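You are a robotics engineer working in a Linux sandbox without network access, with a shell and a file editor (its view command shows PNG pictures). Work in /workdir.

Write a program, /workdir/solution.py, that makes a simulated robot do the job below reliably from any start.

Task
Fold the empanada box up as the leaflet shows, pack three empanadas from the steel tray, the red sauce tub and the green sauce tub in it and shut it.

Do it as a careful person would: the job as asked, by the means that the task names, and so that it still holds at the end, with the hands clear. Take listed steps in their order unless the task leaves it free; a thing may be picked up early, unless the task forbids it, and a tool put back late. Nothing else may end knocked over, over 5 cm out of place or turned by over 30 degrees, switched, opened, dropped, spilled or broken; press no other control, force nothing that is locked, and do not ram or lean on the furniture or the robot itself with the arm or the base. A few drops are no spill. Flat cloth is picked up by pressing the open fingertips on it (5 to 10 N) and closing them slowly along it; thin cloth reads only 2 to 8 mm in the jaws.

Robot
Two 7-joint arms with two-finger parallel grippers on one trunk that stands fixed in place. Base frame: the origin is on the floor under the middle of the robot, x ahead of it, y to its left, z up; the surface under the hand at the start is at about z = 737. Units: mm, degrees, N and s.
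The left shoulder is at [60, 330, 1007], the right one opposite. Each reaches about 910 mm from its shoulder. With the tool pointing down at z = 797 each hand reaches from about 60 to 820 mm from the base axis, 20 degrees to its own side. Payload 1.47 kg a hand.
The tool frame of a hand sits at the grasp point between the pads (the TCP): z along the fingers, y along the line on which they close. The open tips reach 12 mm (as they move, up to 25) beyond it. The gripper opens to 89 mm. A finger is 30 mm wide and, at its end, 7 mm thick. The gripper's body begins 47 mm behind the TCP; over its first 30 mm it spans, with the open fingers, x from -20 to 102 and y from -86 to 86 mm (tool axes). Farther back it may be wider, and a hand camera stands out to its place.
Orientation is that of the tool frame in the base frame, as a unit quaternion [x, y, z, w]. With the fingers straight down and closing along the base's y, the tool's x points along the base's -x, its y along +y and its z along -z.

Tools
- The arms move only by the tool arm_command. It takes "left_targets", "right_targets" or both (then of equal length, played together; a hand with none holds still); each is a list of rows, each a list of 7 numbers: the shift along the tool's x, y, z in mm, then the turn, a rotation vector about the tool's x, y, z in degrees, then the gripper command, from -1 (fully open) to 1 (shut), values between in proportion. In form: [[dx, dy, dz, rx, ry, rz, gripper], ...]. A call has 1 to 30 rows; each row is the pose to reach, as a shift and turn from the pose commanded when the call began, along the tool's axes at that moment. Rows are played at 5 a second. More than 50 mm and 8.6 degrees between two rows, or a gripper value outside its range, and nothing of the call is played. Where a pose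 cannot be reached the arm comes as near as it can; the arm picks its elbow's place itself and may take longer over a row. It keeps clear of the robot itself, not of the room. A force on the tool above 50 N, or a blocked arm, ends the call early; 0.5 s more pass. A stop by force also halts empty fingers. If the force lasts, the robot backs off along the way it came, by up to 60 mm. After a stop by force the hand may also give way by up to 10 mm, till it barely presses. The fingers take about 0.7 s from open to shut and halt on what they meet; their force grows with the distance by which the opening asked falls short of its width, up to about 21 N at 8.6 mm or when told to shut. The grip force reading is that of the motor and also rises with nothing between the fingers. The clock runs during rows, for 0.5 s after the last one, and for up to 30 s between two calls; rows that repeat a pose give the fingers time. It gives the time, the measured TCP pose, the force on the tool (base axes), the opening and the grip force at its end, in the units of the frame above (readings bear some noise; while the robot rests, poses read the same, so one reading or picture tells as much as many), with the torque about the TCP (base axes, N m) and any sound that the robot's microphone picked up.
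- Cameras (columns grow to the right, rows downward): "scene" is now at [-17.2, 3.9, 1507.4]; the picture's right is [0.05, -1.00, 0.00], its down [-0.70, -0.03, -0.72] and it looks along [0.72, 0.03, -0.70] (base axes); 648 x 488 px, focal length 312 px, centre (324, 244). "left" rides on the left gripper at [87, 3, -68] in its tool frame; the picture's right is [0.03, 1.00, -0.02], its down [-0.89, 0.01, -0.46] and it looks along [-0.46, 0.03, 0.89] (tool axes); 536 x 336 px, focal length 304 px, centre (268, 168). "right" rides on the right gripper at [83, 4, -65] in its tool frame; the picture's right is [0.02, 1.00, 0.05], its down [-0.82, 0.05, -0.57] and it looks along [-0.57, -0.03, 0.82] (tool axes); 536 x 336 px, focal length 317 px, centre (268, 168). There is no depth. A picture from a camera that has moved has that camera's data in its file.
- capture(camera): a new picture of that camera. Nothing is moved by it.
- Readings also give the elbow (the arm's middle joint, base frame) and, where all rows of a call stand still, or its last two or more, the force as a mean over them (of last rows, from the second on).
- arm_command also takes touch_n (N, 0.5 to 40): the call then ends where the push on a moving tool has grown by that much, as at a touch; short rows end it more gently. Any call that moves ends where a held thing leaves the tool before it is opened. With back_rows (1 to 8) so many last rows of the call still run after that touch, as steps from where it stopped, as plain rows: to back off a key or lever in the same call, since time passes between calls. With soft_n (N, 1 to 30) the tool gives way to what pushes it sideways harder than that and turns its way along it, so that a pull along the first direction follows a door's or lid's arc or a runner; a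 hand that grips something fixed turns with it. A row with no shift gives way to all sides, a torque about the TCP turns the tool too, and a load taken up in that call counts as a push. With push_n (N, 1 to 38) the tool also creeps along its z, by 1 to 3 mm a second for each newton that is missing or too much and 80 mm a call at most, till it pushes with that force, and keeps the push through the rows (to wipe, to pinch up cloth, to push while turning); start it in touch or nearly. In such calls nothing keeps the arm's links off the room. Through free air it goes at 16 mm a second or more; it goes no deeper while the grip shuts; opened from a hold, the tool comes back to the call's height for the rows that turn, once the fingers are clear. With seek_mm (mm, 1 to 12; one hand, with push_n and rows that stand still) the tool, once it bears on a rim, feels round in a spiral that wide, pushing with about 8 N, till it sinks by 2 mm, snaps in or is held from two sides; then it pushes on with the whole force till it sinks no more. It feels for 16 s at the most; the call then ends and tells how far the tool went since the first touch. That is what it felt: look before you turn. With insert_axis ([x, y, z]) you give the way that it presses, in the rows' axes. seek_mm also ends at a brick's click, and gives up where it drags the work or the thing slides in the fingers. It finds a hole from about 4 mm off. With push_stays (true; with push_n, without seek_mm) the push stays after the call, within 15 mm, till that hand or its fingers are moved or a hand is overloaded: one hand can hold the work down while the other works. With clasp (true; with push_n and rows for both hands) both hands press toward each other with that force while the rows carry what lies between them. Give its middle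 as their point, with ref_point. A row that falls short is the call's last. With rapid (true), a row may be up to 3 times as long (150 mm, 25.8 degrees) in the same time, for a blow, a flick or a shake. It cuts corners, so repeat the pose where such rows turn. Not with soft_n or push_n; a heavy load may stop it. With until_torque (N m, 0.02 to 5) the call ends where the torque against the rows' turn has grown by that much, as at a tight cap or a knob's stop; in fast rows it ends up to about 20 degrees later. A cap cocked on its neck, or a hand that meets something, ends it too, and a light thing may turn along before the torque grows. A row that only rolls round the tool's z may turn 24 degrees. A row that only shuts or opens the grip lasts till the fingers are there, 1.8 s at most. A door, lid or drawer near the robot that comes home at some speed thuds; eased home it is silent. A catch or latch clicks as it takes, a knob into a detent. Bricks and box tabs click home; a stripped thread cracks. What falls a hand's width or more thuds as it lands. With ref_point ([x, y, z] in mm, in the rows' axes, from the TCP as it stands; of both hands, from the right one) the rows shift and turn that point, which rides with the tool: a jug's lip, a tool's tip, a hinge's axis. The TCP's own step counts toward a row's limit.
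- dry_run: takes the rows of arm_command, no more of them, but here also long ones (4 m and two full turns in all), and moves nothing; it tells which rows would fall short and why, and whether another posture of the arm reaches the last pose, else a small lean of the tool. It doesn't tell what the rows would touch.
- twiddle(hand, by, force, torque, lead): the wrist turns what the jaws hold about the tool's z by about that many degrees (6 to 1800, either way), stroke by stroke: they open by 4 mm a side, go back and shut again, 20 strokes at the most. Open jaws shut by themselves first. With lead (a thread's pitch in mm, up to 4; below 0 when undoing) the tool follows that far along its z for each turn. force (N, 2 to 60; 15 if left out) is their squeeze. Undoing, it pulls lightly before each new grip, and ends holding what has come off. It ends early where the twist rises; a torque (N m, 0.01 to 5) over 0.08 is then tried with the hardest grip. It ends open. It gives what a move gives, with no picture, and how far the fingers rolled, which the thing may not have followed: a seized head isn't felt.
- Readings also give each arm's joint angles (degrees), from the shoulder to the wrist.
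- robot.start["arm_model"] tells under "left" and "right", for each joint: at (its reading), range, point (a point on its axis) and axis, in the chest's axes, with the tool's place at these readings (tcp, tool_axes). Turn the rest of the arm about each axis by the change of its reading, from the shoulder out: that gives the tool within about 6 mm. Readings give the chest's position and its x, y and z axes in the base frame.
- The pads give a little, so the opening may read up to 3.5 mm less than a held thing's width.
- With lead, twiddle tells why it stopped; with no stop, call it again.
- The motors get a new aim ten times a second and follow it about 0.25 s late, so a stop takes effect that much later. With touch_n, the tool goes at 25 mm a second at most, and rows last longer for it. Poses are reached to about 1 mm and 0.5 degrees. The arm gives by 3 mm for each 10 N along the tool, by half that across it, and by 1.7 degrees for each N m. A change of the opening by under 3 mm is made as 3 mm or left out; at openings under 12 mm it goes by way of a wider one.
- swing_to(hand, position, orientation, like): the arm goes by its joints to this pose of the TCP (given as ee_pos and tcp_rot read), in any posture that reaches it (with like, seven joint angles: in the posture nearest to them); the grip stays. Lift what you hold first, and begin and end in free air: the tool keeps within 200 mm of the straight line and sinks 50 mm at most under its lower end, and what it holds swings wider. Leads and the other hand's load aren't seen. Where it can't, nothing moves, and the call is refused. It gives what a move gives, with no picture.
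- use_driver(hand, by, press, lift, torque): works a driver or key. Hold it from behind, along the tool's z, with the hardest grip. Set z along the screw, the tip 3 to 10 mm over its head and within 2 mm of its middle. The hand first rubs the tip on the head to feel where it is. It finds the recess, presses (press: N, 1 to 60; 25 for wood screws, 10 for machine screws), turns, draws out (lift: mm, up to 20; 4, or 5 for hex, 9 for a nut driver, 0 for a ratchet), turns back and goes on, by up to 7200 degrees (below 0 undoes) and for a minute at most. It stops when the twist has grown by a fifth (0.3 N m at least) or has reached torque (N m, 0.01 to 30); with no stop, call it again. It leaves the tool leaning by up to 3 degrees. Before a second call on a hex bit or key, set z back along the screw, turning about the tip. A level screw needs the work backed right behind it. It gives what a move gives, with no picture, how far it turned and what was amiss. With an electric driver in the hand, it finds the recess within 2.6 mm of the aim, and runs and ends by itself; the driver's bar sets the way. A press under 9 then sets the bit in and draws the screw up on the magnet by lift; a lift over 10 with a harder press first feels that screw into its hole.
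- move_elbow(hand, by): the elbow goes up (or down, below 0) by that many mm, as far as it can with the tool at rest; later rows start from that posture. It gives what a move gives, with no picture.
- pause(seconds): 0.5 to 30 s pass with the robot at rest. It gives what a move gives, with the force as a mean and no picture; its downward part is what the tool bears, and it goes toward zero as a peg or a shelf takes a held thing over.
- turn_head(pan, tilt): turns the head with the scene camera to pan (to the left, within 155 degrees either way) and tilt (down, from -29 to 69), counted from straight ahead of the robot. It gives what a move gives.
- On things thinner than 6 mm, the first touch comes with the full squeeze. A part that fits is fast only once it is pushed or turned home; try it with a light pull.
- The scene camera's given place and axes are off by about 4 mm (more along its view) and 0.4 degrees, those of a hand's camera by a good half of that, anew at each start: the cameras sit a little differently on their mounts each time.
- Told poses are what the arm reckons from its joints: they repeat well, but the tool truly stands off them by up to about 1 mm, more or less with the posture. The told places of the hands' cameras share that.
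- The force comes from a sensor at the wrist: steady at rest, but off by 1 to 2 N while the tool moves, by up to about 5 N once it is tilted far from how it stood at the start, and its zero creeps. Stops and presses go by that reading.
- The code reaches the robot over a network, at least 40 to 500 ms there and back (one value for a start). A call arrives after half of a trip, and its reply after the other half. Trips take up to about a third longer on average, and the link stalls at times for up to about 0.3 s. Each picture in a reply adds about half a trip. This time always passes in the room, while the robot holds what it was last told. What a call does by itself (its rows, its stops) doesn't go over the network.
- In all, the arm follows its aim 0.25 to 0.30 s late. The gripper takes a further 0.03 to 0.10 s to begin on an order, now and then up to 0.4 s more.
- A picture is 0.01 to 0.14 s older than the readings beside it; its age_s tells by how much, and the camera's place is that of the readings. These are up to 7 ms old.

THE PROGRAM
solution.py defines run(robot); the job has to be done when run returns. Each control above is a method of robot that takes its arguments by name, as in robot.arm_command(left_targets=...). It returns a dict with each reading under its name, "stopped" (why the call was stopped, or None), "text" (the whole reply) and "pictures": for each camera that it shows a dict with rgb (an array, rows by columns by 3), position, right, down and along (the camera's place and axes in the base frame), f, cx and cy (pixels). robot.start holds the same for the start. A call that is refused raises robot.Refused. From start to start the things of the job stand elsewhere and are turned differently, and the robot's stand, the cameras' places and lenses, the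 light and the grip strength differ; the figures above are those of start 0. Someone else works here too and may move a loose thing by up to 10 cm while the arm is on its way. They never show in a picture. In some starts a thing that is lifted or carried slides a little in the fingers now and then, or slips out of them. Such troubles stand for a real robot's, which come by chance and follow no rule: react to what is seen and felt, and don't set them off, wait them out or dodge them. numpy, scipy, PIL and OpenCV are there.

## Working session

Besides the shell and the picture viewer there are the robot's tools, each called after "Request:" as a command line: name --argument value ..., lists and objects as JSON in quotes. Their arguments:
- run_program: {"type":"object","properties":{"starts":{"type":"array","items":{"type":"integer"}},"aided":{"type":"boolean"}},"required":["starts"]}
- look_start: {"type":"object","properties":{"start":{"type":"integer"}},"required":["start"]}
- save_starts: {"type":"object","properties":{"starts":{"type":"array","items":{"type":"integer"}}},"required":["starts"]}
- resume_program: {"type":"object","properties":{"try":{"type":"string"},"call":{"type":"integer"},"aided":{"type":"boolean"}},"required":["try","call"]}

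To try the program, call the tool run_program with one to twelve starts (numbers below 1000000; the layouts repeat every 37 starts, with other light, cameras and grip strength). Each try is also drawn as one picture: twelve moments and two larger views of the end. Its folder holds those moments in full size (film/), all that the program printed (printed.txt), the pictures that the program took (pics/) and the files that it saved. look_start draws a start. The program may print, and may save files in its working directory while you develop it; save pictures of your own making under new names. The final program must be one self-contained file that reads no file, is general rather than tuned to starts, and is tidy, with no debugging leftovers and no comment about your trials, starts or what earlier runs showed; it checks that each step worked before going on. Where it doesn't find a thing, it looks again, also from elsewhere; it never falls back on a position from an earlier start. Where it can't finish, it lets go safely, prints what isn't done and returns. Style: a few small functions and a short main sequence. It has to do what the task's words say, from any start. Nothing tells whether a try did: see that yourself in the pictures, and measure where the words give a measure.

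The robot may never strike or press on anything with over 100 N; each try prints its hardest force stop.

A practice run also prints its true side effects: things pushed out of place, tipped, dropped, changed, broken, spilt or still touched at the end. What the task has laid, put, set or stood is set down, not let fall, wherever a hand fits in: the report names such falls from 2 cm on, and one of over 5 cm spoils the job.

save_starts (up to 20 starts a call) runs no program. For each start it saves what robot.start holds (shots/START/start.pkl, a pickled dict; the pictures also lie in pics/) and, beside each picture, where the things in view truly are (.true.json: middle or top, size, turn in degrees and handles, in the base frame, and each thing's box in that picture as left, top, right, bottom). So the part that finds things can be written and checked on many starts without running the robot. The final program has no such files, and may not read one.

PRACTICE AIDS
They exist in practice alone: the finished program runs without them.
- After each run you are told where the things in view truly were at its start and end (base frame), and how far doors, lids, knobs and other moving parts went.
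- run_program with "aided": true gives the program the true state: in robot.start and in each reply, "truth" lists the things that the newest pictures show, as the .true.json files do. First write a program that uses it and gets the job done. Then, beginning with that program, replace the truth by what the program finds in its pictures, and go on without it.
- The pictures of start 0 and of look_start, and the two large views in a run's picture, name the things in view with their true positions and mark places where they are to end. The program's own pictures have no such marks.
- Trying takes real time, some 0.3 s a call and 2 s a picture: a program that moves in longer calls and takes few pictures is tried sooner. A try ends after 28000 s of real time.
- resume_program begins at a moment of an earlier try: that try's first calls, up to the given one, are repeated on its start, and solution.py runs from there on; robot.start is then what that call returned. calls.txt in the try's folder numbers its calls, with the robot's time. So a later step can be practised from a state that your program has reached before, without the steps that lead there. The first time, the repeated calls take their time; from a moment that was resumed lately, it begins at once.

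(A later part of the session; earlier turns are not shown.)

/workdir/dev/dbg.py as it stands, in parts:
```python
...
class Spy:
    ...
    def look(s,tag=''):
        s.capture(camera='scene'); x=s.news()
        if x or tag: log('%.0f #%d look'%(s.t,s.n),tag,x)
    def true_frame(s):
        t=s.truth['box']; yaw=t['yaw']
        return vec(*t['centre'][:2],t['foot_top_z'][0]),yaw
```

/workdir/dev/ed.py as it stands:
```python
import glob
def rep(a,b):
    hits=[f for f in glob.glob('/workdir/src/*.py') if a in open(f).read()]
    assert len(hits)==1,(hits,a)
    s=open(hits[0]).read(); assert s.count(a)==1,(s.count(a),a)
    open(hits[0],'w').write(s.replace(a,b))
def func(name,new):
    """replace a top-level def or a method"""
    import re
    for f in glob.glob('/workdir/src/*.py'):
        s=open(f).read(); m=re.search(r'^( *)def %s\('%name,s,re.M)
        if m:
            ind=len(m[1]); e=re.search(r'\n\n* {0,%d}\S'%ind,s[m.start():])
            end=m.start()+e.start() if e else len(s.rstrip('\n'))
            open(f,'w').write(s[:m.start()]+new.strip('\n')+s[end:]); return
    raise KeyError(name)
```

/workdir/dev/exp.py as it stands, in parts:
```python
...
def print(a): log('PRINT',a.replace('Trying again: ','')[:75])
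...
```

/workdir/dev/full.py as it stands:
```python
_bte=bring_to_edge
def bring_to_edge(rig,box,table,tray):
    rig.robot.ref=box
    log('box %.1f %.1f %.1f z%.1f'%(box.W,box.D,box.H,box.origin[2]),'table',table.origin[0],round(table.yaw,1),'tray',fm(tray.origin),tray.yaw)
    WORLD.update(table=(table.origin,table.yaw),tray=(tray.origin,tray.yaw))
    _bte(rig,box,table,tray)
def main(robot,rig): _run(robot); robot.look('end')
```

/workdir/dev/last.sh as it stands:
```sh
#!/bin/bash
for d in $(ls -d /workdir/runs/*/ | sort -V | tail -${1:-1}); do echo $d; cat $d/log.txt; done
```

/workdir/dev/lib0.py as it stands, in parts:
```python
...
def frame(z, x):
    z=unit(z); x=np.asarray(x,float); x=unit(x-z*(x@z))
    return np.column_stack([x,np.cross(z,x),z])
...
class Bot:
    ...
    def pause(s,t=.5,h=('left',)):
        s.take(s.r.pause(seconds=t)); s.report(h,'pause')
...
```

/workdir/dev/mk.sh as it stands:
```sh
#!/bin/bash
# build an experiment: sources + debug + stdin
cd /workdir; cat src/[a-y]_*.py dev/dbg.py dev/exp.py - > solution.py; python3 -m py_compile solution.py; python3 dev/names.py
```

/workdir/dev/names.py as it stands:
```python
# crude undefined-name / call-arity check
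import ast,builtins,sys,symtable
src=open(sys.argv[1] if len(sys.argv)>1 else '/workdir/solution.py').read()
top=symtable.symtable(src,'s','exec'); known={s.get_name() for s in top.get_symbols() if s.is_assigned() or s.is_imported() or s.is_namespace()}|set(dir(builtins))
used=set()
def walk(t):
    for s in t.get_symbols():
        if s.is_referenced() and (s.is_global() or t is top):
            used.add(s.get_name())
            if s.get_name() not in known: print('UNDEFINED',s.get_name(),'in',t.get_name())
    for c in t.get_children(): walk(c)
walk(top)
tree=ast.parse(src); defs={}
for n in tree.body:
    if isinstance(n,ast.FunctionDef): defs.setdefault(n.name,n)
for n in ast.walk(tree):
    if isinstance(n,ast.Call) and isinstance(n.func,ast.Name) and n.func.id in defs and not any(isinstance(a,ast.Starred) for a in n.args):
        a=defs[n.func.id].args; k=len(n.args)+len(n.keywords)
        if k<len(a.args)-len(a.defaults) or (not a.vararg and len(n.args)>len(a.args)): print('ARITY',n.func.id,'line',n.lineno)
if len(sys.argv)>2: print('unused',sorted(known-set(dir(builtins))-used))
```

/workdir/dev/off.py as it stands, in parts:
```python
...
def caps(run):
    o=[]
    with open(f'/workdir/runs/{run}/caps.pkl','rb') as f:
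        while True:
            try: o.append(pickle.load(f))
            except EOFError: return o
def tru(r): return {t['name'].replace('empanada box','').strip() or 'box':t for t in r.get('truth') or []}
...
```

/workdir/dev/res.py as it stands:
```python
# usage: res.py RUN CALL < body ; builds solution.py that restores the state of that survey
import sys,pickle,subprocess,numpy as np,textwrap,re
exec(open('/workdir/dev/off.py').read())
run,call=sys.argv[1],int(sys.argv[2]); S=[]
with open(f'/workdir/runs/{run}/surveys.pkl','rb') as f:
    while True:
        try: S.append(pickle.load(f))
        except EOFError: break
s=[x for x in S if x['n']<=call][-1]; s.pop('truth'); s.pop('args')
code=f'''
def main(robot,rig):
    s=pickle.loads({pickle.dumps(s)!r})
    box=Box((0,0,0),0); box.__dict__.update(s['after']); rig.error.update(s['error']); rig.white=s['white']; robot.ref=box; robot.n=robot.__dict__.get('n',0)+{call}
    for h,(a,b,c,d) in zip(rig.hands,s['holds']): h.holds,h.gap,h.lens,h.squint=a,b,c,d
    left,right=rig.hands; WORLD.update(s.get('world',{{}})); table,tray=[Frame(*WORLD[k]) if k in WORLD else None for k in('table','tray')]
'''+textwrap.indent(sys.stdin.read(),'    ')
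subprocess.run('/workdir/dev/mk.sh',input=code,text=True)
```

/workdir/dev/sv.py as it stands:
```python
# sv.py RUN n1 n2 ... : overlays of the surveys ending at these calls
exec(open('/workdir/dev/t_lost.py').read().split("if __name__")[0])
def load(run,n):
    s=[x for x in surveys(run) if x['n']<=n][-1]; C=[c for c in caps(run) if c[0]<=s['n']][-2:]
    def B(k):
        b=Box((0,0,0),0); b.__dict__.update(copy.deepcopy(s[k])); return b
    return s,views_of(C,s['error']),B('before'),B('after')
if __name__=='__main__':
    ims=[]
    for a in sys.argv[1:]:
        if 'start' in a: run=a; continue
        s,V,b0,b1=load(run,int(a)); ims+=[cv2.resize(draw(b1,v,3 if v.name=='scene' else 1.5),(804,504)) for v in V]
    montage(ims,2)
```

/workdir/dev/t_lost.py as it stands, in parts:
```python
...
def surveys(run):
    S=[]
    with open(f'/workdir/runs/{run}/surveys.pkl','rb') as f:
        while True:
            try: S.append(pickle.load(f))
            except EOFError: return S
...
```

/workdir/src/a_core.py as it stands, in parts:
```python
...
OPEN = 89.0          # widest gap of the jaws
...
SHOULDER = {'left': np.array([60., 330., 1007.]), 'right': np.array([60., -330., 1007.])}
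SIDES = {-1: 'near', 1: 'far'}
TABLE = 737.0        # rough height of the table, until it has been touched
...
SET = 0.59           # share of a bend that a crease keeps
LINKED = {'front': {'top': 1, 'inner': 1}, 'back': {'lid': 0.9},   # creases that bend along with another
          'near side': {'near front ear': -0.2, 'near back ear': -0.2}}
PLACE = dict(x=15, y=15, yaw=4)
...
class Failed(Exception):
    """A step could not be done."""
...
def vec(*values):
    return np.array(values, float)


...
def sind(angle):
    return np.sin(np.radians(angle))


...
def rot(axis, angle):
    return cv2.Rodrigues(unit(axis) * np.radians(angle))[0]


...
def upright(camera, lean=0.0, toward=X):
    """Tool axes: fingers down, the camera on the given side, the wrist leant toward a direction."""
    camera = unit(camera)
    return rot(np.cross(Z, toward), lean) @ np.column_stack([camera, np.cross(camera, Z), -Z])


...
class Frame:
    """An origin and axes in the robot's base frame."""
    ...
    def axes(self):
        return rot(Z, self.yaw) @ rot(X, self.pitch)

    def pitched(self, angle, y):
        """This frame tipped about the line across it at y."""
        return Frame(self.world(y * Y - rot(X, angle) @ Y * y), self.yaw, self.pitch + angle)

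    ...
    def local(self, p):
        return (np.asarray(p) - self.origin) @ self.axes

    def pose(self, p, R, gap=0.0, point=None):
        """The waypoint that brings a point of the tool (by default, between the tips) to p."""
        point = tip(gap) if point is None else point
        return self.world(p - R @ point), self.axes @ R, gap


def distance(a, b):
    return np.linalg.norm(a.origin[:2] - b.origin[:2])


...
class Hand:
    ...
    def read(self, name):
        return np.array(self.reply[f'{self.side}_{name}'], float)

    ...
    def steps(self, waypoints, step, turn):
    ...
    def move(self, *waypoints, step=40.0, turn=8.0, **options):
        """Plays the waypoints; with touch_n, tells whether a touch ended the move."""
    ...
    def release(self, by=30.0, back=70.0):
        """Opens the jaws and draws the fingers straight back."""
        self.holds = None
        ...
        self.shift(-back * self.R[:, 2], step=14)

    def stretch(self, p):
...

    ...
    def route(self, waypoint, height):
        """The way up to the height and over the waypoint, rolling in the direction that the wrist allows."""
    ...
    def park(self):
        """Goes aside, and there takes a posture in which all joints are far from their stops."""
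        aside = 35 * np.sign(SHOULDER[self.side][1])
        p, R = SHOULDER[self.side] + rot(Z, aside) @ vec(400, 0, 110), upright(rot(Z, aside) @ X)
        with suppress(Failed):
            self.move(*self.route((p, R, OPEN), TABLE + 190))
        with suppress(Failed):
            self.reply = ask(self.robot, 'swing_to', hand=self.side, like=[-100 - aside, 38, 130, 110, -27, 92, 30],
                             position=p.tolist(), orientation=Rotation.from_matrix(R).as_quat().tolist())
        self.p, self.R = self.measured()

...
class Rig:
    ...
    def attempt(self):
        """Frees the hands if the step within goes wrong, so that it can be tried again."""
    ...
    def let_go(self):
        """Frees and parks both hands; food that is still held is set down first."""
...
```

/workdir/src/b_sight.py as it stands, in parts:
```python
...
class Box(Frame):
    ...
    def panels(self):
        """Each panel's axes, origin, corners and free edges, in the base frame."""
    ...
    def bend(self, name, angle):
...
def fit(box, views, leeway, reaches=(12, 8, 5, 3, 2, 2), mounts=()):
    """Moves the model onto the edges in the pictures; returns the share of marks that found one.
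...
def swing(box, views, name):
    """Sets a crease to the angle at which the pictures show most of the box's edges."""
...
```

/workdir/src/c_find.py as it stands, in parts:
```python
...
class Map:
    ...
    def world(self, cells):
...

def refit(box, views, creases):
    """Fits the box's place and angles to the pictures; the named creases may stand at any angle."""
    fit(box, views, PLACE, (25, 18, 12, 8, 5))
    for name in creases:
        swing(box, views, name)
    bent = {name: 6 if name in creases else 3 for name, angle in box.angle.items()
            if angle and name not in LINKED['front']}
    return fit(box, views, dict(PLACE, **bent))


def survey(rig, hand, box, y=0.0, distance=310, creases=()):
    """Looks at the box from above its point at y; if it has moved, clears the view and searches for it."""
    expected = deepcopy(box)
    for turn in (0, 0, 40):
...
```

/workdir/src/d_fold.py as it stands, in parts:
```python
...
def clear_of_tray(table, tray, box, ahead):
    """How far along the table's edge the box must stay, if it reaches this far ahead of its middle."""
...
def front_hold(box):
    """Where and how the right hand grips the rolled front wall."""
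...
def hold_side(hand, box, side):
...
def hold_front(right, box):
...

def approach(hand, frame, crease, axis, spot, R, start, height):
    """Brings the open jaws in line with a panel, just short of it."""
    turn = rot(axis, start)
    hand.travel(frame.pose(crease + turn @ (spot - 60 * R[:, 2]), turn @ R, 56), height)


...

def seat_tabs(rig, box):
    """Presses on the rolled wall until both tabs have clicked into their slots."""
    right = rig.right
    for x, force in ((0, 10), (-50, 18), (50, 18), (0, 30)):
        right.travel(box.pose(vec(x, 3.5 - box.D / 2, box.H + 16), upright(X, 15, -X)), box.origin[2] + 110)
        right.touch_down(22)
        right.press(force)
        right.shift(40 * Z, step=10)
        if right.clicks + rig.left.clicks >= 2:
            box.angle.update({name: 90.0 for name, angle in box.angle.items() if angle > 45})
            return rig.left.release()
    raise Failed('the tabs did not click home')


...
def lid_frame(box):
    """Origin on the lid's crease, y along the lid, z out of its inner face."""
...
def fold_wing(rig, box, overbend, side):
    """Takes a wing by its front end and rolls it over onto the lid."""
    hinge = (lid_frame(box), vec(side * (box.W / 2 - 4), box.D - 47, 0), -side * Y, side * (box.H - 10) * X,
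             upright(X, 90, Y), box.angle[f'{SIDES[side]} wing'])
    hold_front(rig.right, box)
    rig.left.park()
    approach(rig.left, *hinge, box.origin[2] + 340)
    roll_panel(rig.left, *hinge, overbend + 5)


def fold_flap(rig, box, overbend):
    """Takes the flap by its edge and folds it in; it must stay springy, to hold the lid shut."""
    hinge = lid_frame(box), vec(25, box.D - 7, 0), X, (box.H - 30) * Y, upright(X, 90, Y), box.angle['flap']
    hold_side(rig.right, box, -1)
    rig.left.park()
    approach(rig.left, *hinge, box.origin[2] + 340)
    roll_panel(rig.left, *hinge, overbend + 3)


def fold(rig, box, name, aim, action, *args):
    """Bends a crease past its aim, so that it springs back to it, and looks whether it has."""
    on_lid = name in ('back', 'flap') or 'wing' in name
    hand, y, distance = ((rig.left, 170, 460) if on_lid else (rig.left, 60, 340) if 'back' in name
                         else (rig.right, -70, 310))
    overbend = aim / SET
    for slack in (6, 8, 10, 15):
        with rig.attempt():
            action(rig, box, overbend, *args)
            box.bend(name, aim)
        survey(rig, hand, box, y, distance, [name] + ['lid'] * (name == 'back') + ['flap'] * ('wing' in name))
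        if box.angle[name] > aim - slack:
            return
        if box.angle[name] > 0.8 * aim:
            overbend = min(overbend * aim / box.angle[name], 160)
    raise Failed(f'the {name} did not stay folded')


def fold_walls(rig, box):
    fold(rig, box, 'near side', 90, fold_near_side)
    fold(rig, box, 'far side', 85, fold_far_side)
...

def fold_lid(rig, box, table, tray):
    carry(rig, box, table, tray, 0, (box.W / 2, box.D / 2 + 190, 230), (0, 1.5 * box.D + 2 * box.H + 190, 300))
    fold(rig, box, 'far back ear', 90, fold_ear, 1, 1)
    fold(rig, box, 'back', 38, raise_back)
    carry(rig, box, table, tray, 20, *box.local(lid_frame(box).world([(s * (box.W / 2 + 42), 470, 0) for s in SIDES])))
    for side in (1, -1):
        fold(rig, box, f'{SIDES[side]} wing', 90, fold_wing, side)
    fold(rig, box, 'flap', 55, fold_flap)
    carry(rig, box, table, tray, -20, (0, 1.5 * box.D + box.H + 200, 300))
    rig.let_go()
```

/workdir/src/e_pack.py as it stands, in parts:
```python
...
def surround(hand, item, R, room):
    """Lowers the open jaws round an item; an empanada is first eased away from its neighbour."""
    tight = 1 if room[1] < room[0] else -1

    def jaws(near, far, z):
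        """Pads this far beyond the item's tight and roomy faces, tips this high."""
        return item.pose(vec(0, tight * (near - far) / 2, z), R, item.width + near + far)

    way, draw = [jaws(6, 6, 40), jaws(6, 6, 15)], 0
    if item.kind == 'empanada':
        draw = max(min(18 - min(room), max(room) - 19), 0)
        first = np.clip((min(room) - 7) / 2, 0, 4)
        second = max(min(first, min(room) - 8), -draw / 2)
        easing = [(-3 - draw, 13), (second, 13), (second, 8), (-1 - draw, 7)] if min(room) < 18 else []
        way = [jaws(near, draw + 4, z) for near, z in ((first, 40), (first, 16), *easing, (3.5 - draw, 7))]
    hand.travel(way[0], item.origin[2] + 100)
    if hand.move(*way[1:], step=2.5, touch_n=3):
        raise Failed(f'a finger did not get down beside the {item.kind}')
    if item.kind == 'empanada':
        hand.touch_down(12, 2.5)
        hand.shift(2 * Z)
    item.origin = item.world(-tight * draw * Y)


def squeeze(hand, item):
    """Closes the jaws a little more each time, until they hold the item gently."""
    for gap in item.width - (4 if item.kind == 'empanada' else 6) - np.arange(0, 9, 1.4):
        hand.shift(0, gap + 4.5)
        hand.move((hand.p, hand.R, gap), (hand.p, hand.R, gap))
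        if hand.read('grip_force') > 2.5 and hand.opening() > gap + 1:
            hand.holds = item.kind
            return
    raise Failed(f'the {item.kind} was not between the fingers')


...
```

View /workdir/pics/a.png

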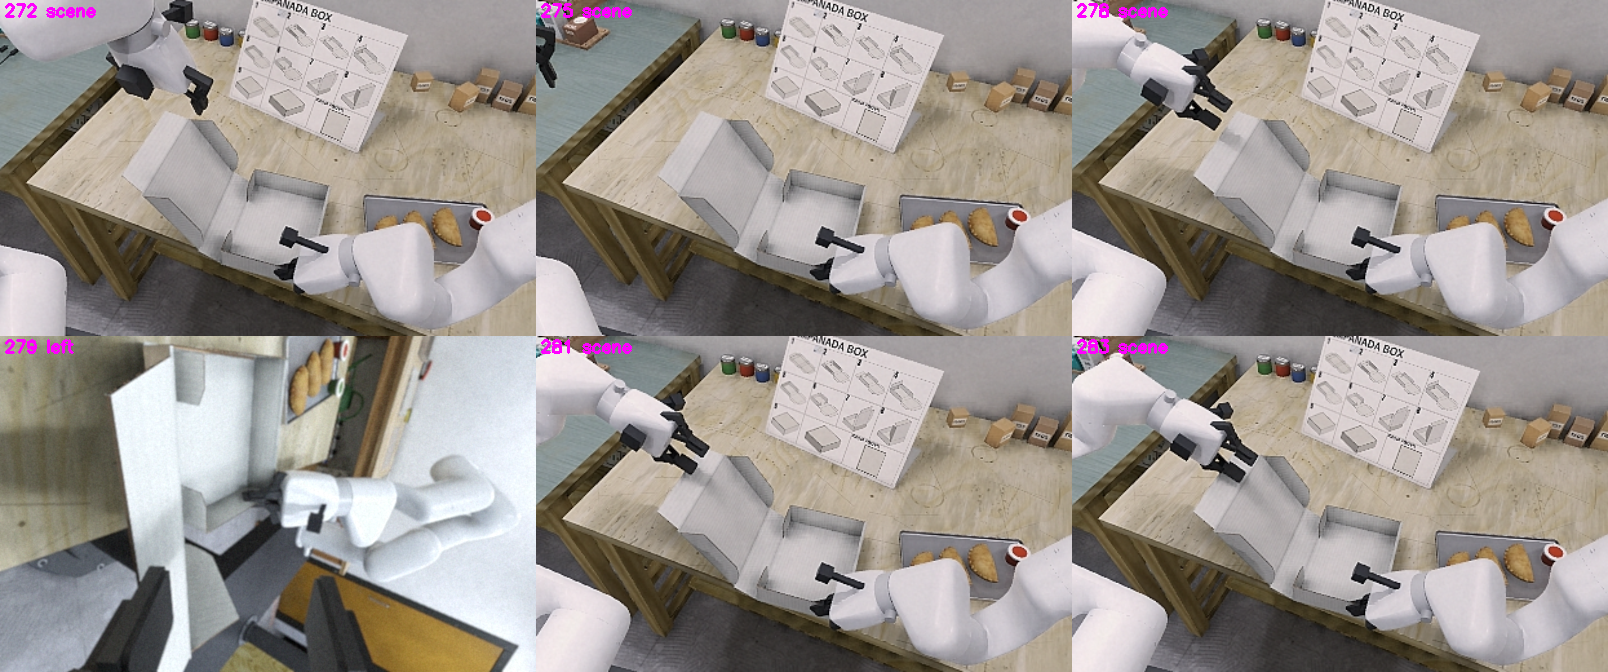

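```bash
cd /workdir && python3 - <<'E'
exec(open('/workdir/dev/off.py').read())
for n,_,r in caps('071_start10'):
    T=tru(r)
    if n>170 and 'box' in T and 'scene' in r['pictures']: print(n,round(r['t']),T['box']['centre'],T['box']['yaw'],T['box']['tilt'],T['box']['foot_top_z'],[T[k]['now'] if k in T else None for k in('wall top','inner wall','back wall')],np.array(r['right_wrist_force']),np.array(r['right_ft_torque'])*10)
E
```

```text
185 413 [531.0, 174.0, 736.0] -8.0 0 [734.0, 737.0] [87.8, 92.7, 0.0] [ 0.2  0.5 -0.2] [ 0.1  0.6 -0.5]
191 424 [486.0, 81.0, 736.0] -10.0 0 [734.0, 737.0] [87.7, 92.8, -0.0] [-0.1  0.1  0.1] [-0.7 -0.4  0.2]
202 452 [485.0, 81.0, 736.0] -10.0 0 [735.0, 737.0] [87.7, 92.8, -0.1] [ 0.3  0.3 -0.2] [-0.8  0.3  0.3]
221 513 [486.0, 81.0, 735.0] -10.0 0 [734.0, 737.0] [86.7, 92.5, 40.9] [ 0.1  0.8 -0.3] [-0.4  0.   0.4]
229 527 [474.0, 83.0, 736.0] -3.0 0 [734.0, 737.0] [87.3, 93.2, 37.7] [-0.1 -0.2  0. ] [-0.2 -0.8  0.2]
245 567 [474.0, 83.0, 736.0] -3.0 0 [734.0, 737.0] [87.3, 93.2, 37.2] [ 0.   0.5 -0.1] [-0.8  0.2  0. ]
261 607 [474.0, 83.0, 736.0] -3.0 0 [734.0, 737.0] [87.2, 93.2, 37.9] [0.1 0.3 0.2] [0.1 1.4 0.2]
285 654 [513.0, 156.0, 736.0] 7.0 0 [734.0, 737.0] [91.3, None, 29.9] [ 0.1  0.2 -0.1] [-0.2  0.2  0.1]
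294 666 [527.0, 207.0, 736.0] 15.0 0 [734.0, 737.0] [None, None, None] [-0.2  0.5 -0.2] [-0.6 -0.3  0.1]
298 670 [530.0, 223.0, 736.0] 18.0 0 [734.0, 737.0] [91.3, None, 30.0] [ 0.2  0.2 -0.3] [-0.2  0.3  0.1]
321 716 [537.0, 319.0, 736.0] 32.0 0 [734.0, 737.0] [93.6, None, 29.8] [ 0.2  0.6 -0.2] [-0.8  0.1  0. ]
330 727 [540.0, 359.0, 736.0] 35.0 0 [734.0, 737.0] [None, None, 30.1] [0.4 0.5 0.1] [-0.7  0.5  0. ]
334 730 [541.0, 372.0, 736.0] 36.0 0 [734.0, 737.0] [93.6, None, 30.1] [0.  0.8 0.1] [-1.1 -0.2  0. ]
357 772 [519.0, 447.0, 736.0] 45.0 0 [734.0, 737.0] [94.7, None, 30.1] [ 0.1  0.4 -0.3] [-0.6  0.1  0.1]
366 783 [518.0, 451.0, 736.0] 45.0 0 [734.0, 737.0] [None, None, 30.1] [ 0.2  0.8 -0.2] [-1.   0.3  0. ]
370 786 [518.0, 451.0, 736.0] 45.0 0 [734.0, 737.0] [94.7, None, 30.1] [ 0.3  0.6 -0.1] [-0.8  0.4  0.1]
385 816 [518.0, 451.0, 736.0] 45.0 0 [734.0, 737.0] [94.7, None, 30.1] [0.2 0.5 0. ] [-0.6  0.2  0.1]
394 826 [518.0, 451.0, 736.0] 45.0 0 [734.0, 737.0] [None, None, 30.1] [ 0.   0.6 -0.1] [-0.8  0.   0. ]
```

```bash
cd /workdir && python3 dev/res.py 071_start10 261 <<'E'
for dx in (45,-15,-12,-10,-8,45):
    goal=Frame(box.origin+table.axes[:,0]*dx,box.yaw)
    hold_front(right,box)
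    right.move(*[frame.pitched(angle, -box.D / 2).pose(*front_hold(box)) for frame, angle in ((box, 8), (goal, 8), (goal, 0))], step=8, turn=2)
    box.origin=goal.origin; robot.look('margin %.0f'%table.local(box.panels()['base'][2])[:,0].min())
    right.release(); robot.look('released'); robot.pause(seconds=3); robot.look('later')
    box.origin[:2]=robot.true_frame()[0][:2]; box.yaw=robot.true_frame()[1]
E
```

```text
(no output)
```

Request:
resume_program --try "071_start10" --call 261 --aided true

```text
start 10: the program ran to its end; ended at 693 s after 60 calls; force stops 0; side effects: none; picture: runs/073_start10/film.png
truly, at the start (base frame, mm): empanada box middle [554.0, 119.0, 736.0], turned 35.0 degrees; empanada middle [544.0, -217.0, 755.0], turned 22.0 degrees; empanada box inside top [554.0, 120.0, 737.0], turned 35.0 degrees; empanada middle [570.0, -280.0, 754.0], turned 11.0 degrees; empanada middle [520.0, -154.0, 755.0], turned 3.0 degrees; sauce tub middle [601.0, -355.0, 755.0], turned 22.0 degrees; sauce tub middle [513.0, -369.0, 755.0], turned -97.0 degrees; empanada box left side middle [435.0, 36.0, 736.0], turned to 0.1 degrees (shut 90.0, open 0.0); steel tray middle [557.0, -247.0, 742.0], turned 8.0 degrees; empanada box left front ear middle [505.0, -64.0, 736.0], turned to -0.0 degrees (shut 90.0, open 0.0); empanada box left back ear middle [367.0, 134.0, 736.0], turned to 0.0 degrees (shut 90.0, open 0.0); empanada box front wall middle [624.0, 19.0, 736.0], turned to -0.0 degrees (shut 90.0, open 0.0); empanada box back wall middle [485.0, 219.0, 736.0], turned to 0.0 degrees (shut 90.0, open 0.0); empanada box wall top middle [642.0, -6.0, 736.0], turned to -0.0 degrees (shut 90.0, open 0.0); empanada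 box inner wall middle [659.0, -32.0, 736.0], turned to 0.0 degrees (shut 90.0, open 0.0); empanada box left lid wing middle [303.0, 240.0, 735.0], turned to -0.0 degrees (shut 90.0, open 0.0)
truly, at the end (base frame, mm): empanada box middle [556.0, 129.0, 735.0], turned 4.0 degrees; empanada middle [543.0, -217.0, 753.0], turned 22.0 degrees; empanada box inside top [556.0, 130.0, 736.0], turned 4.0 degrees; empanada middle [570.0, -279.0, 753.0], turned 12.0 degrees; empanada middle [519.0, -154.0, 753.0], turned 4.0 degrees; sauce tub middle [600.0, -354.0, 755.0], turned 22.0 degrees; sauce tub middle [513.0, -369.0, 755.0], turned -96.0 degrees; empanada box wall top middle [562.0, 39.0, 794.0], turned to 87.0 degrees (shut 90.0, open 0.0); empanada box inner wall middle [562.0, 42.0, 765.0], turned to 92.2 degrees (shut 90.0, open 0.0); empanada box front wall middle [562.0, 37.0, 765.0], turned to 89.5 degrees (shut 90.0, open 0.0); empanada box left side middle [439.0, 121.0, 765.0], turned to 90.0 degrees (shut 90.0, open 0.0); empanada box right side middle [672.0, 137.0, 765.0], turned to 90.1 degrees (shut 90.0, open 0.0); empanada box left back ear middle [462.0, 212.0, 764.0], turned to 91.0 degrees (shut 90.0, open 0.0); empanada box right back ear middle [636.0, 225.0, 764.0], turned to 90.2 degrees (shut 90.0, open 0.0); empanada box lid flap middle [537.0, 385.0, 928.0], turned to -31.5 degrees (shut 90.0, open 0.0); empanada box back wall middle [547.0, 246.0, 750.0], turned to 30.8 degrees (shut 90.0, open 0.0)
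truly, parts that move: empanada box left side turns from 90 (shut) to 0 (open) degrees: 0.1 at the start, 0.1 to 90 on the way, 90 at the end; empanada box left front ear turns from 90 (shut) to 0 (open) degrees: -0 at the start, -0 to -0 on the way, -0 at the end; empanada box left back ear turns from 90 (shut) to 0 (open) degrees: 0 at the start, 0 to 91.5 on the way, 91 at the end; empanada box front wall turns from 90 (shut) to 0 (open) degrees: -0 at the start, -0 to 90 on the way, 89.5 at the end; empanada box back wall turns from 90 (shut) to 0 (open) degrees: 0 at the start, 0 to 37.6 on the way, 30.8 at the end; empanada box wall top turns from 90 (shut) to 0 (open) degrees: -0 at the start, -0 to 88.3 on the way, 87 at the end; empanada box inner wall turns from 90 (shut) to 0 (open) degrees: 0 at the start, 0 to 93 on the way, 92.2 at the end; empanada box left lid wing turns from 90 (shut) to 0 (open) degrees: -0 at the start, -0 to 91.2 on the way, 90.9 at the end
```

```bash
cd /workdir && dev/last.sh 1 | cut -c1-130
```

```text
/workdir/runs/073_start10/
609 #266 look margin 27 bw=38 box(521,76,737)y-4 t1 fw=90 iw=92 lbe=92 ls=90 lf=-32 rbe=91 rs=90 wt=88
612 #269 look released bw=37 box(520,75,735)y-4 t0
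617 #271 look later 
624 #276 look margin 13 box(506,78,736)y-4 t0 iw=93
628 #279 look released box(506,78,735)y-4 t0 iw=92 lbe=91 wt=87
632 #281 look later 
639 #286 look margin 1 bw=36 box(495,81,736)y-4 t0 iw=93 wt=88
642 #289 look released box(495,81,735)y-4 t0 iw=92 wt=87
647 #291 look later 
654 #296 look margin -8 box(485,83,736)y-4 t0 iw=93 wt=88
658 #299 look released bw=31 box(490,94,736)y-2 t0 iw=92 wt=87
662 #301 look later box(497,108,736)y0 t0 llw=91
669 #306 look margin -14 box(498,110,736)y0 t0 iw=93 rbe=90 wt=88
672 #309 look released bw=30 box(503,120,736)y2 t0 iw=92 wt=87
677 #311 look later box(509,135,736)y4 t0
685 #316 look margin 42 bw=31 box(556,129,736)y4 t0 iw=93 wt=88
688 #319 look released box(556,129,735)y4 t0 iw=92 wt=87
692 #321 look later 
pinches 6.8 6.5 6.8 6.8 6.8
```

```bash
cd /workdir && python3 - <<'E'
exec(open('dev/ed.py').read())
func('carry','''
def best_place(rig, box, table, tray, wrists):
    """The place on the table, near to the right arm, where the left wrist reaches these points of the box frame."""
    def merit(frame):
        points = frame.world([(0, box.D / 2 + 130, 290), *wrists])
        left = np.linalg.norm(points - SHOULDER['left'], axis=1)
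        right = np.linalg.norm(frame.world((0, -box.D / 2 - 240, 200)) - SHOULDER['right'])
        spare = min(*(left - 290), *(655 - left), *(points[:, 0] - 170), right - 280,
                    700 - rig.right.stretch(frame.world(-box.D / 2 * Y)), 25)
        return spare - (rig.right.stretch(frame.origin) + abs(frame.yaw - table.yaw)) / 10

    nearest = max(clear_of_tray(table, tray, box, box.D / 2 + 25), table.local(vec(450, 70, 0))[1])
    return max((Frame(table.world(vec(x + (box.W + box.D * abs(sind(turn))) / 2, nearest + y, 0)), table.yaw + turn)
                for x in (14, 34, 54, 74) for y in range(0, 300, 15) for turn in range(-12, 19, 6)), key=merit)


def carry(rig, box, table, tray, *wrists):
    """Takes the box by its front wall to the best place for the next steps."""
    goal = best_place(rig, box, table, tray, wrists)
    for _ in range(4):
        if distance(box, goal) < 8 and abs(box.yaw - goal.yaw) < 3:
            return
        with rig.attempt():
            hold_front(rig.right, box)
            rig.right.move(*[frame.pitched(angle, -box.D / 2).pose(*front_hold(box))
                             for frame, angle in ((box, 8), (goal, 8), (goal, 0))], step=8, turn=2)
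            box.origin, box.yaw = goal.origin.copy(), goal.yaw
        survey(rig, rig.left, box, 170, 460)
    raise Failed('the box could not be moved within reach')
''')
func('fold','''
def fold(rig, box, name, aim, action, *args):
    """Bends a crease past its aim, so that it springs back to it, and looks whether it has."""
    overbend = aim / SET
    for slack in (6, 8, 10, 15):
        with rig.attempt():
            action(rig, box, overbend, *args)
            box.bend(name, aim)
        if name in ('back', 'flap') or 'wing' in name:
            survey(rig, rig.left, box, 170, 460, dict.fromkeys(('back', 'lid', name, 'flap')))
        elif 'back' in name:
            survey(rig, rig.left, box, 60, 340, [name])
        else:
            survey(rig, rig.right, box, -70, 310, [name])
        if box.angle[name] > aim - slack:
            return
        if box.angle[name] > 0.8 * aim:
            overbend = min(overbend * aim / box.angle[name], 160)
    raise Failed(f'the {name} did not stay folded')
''')
rep("""    seat_tabs(rig, box)
    fold(rig, box, 'near back ear', 90, fold_ear, -1, 1)
""","""    seat_tabs(rig, box)
""")
func('fold_lid','''
def fold_lid(rig, box, table, tray):
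    behind_ears = [(side * (box.W / 2 + 65), box.D / 2 + 190, 250) for side in SIDES]
    carry(rig, box, table, tray, *behind_ears, (0, 1.5 * box.D + 2 * box.H + 190, 300))
    for side in (-1, 1):
        fold(rig, box, f'{SIDES[side]} back ear', 90, fold_ear, side, 1)
    fold(rig, box, 'back', 38, raise_back)
    over_wings = lid_frame(box).world([(side * box.W / 2, 470, 0) for side in SIDES])
    carry(rig, box, table, tray, *box.local(over_wings))
    for side in (1, -1):
        fold(rig, box, f'{SIDES[side]} wing', 90, fold_wing, side)
    fold(rig, box, 'flap', 55, fold_flap)
    carry(rig, box, table, tray, (0, 1.5 * box.D + box.H + 200, 300))
    rig.let_go()
''')
rep("""             upright(X, 90, Y), box.angle[f'{SIDES[side]} wing'])""","""             rot(Z, 7 * side) @ upright(X, 90, Y), box.angle[f'{SIDES[side]} wing'])""")
rep("""def approach(hand, frame, crease, axis, spot, R, start, height):""","""def approach(hand, frame, crease, axis, spot, R, start, height, gap=56):""")
rep("turn @ R, 56), height)","turn @ R, gap), height)")
rep("""    hold_side(rig.right, box, -1)
    rig.left.park()
    approach(rig.left, *hinge, box.origin[2] + 340)
""","""    hold_side(rig.right, box, -1)
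    rig.left.park()
    approach(rig.left, *hinge, box.origin[2] + 340, 76)
""")
rep("""            self.move(*self.route((p, R, OPEN), TABLE + 190))
""","""            self.move(*self.route((p, R, OPEN), TABLE + (320 if self.side == 'left' else 190)))
""")
rep("""    if hand.move(*way[1:], step=2.5, touch_n=3):
        raise Failed(f'a finger did not get down beside the {item.kind}')
""","""    for p, axes, gap in way[1:]:
        if hand.move((p, axes, gap), step=2.5, touch_n=3 if gap == hand.gap else 6):
            raise Failed(f'a finger did not get down beside the {item.kind}')
""")
rep("item.width - (4 if item.kind == 'empanada' else 6) - np.arange(0, 9, 1.4)","item.width - np.arange(4, 13, 1.4)")
E
python3 - <<'E'
exec(open('/workdir/dev/t_food.py').read())
for k in (1,7,9,10,11):
  run='071_start%d'%k; o=[]
  for s in surveys(run):
    if s['args'][0]==170 and s['n']<380:
        s,V,b0,b1=load(run,s['n']); b0.origin,b0.yaw=b1.origin,b1.yaw; q=refit(b0,V,dict.fromkeys(('back','lid',s['args'][2][0],'flap')))
        a=b0.angle; T=s['truth']
        o.append('%.2f '%q+' '.join('%.0f/%s'%(a[n],round(T[t]['now']) if t in T else '?') for n,t in(('back','back wall'),('lid','lid'),('flap','lid flap'))))
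  print(k,' | '.join(o))
E
dev/mk.sh < dev/full.py
```

```text
1 0.89 37/38 31/? -0/1 | 0.91 35/37 34/? -34/-31 | 0.90 35/? 34/? -35/-32 | 0.90 37/37 32/? 55/56
7 0.93 38/39 33/32 1/1 | 0.90 37/39 33/30 -34/-31 | 0.92 36/? 33/? -33/-32 | 0.91 35/35 32/? 55/56
9 0.91 37/? 30/30 2/1 | 0.92 35/? 31/? -28/-31 | 0.91 35/? 31/? -29/-32 | 0.88 37/36 27/? 39/56
10 0.88 41/41 32/33 0/1 | 0.89 35/37 35/? 32/-32 | 0.90 36/38 34/? -35/-32 | 0.92 28/30 29/27 -25/-32 | 0.92 29/30 29/28 -26/-32 | 0.94 28/30 30/28 -34/-32
11 0.91 45/? 32/? 1/1 | 0.83 42/? 34/? -5/-30 | 0.92 43/? 32/? -32/-30 | 0.89 43/44 33/? 54/55
```

```bash
cd /workdir && python3 - <<'E'
exec(open('dev/ed.py').read())
func('refit','''
def refit(box, views, creases):
    """Fits the box's place and angles to the pictures; the named creases may stand at any angle."""
    def leeway():
        return dict(PLACE, **{name: 6 if name in creases else 3 for name, angle in box.angle.items()
                              if angle and name not in LINKED['front']})

    fit(box, views, PLACE, (25, 18, 12, 8, 5))
    for name in creases:
        swing(box, views, name)
        fit(box, views, leeway(), (8, 5, 3))
    return fit(box, views, leeway())
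''')
s=open('src/d_fold.py').read().replace('170, 460','200, 460'); open('src/d_fold.py','w').write(s)
E
cat > dev/t_lid.py <<'E'
exec(open('/workdir/dev/t_food.py').read())
for run in sys.argv[1:]:
  o=[]; t0=time.time()
  for s in surveys(run):
    if s['args'][1:2]==(460,) and len(s['args'])>2 and s['n']<380:
        s,V,b0,b1=load(run,s['n']); b0.origin,b0.yaw=b1.origin,b1.yaw; q=refit(b0,V,dict.fromkeys(('back','lid',*s['args'][2],'flap')))
        a=b0.angle; T=s['truth']
        o.append('%.2f '%q+' '.join('%.0f/%s'%(a[n],round(T[t]['now']) if t in T else '?') for n,t in(('back','back wall'),('lid','lid'),('flap','lid flap'))))
  print(run[-2:],' | '.join(o),round(time.time()-t0))
E
python3 dev/t_lid.py 071_start{1,7,9,10,11}; dev/mk.sh < dev/full.py
```

```text
t1 0.91 37/38 31/? -1/1 | 0.94 35/37 33/? -34/-31 | 0.92 35/? 33/? -34/-32 | 0.91 38/37 31/? 55/56 13
t7 0.94 39/39 32/32 1/1 | 0.90 37/39 33/30 -32/-31 | 0.92 36/? 34/? -34/-32 | 0.91 36/35 32/? 55/56 13
t9 0.90 37/? 30/30 2/1 | 0.93 35/? 32/? -33/-31 | 0.92 34/? 32/? -34/-32 | 0.90 36/36 29/? 56/56 13
10 0.89 41/41 32/33 -1/1 | 0.91 36/37 34/? -35/-32 | 0.91 36/38 34/? -35/-32 | 0.92 28/30 29/27 -31/-32 | 0.93 28/30 30/28 -33/-32 | 0.95 28/30 30/28 -32/-32 19
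11 0.92 46/? 32/? 0/1 | 0.92 43/? 33/? -31/-30 | 0.92 43/? 32/? -31/-30 | 0.90 44/44 32/? 53/55 13
```

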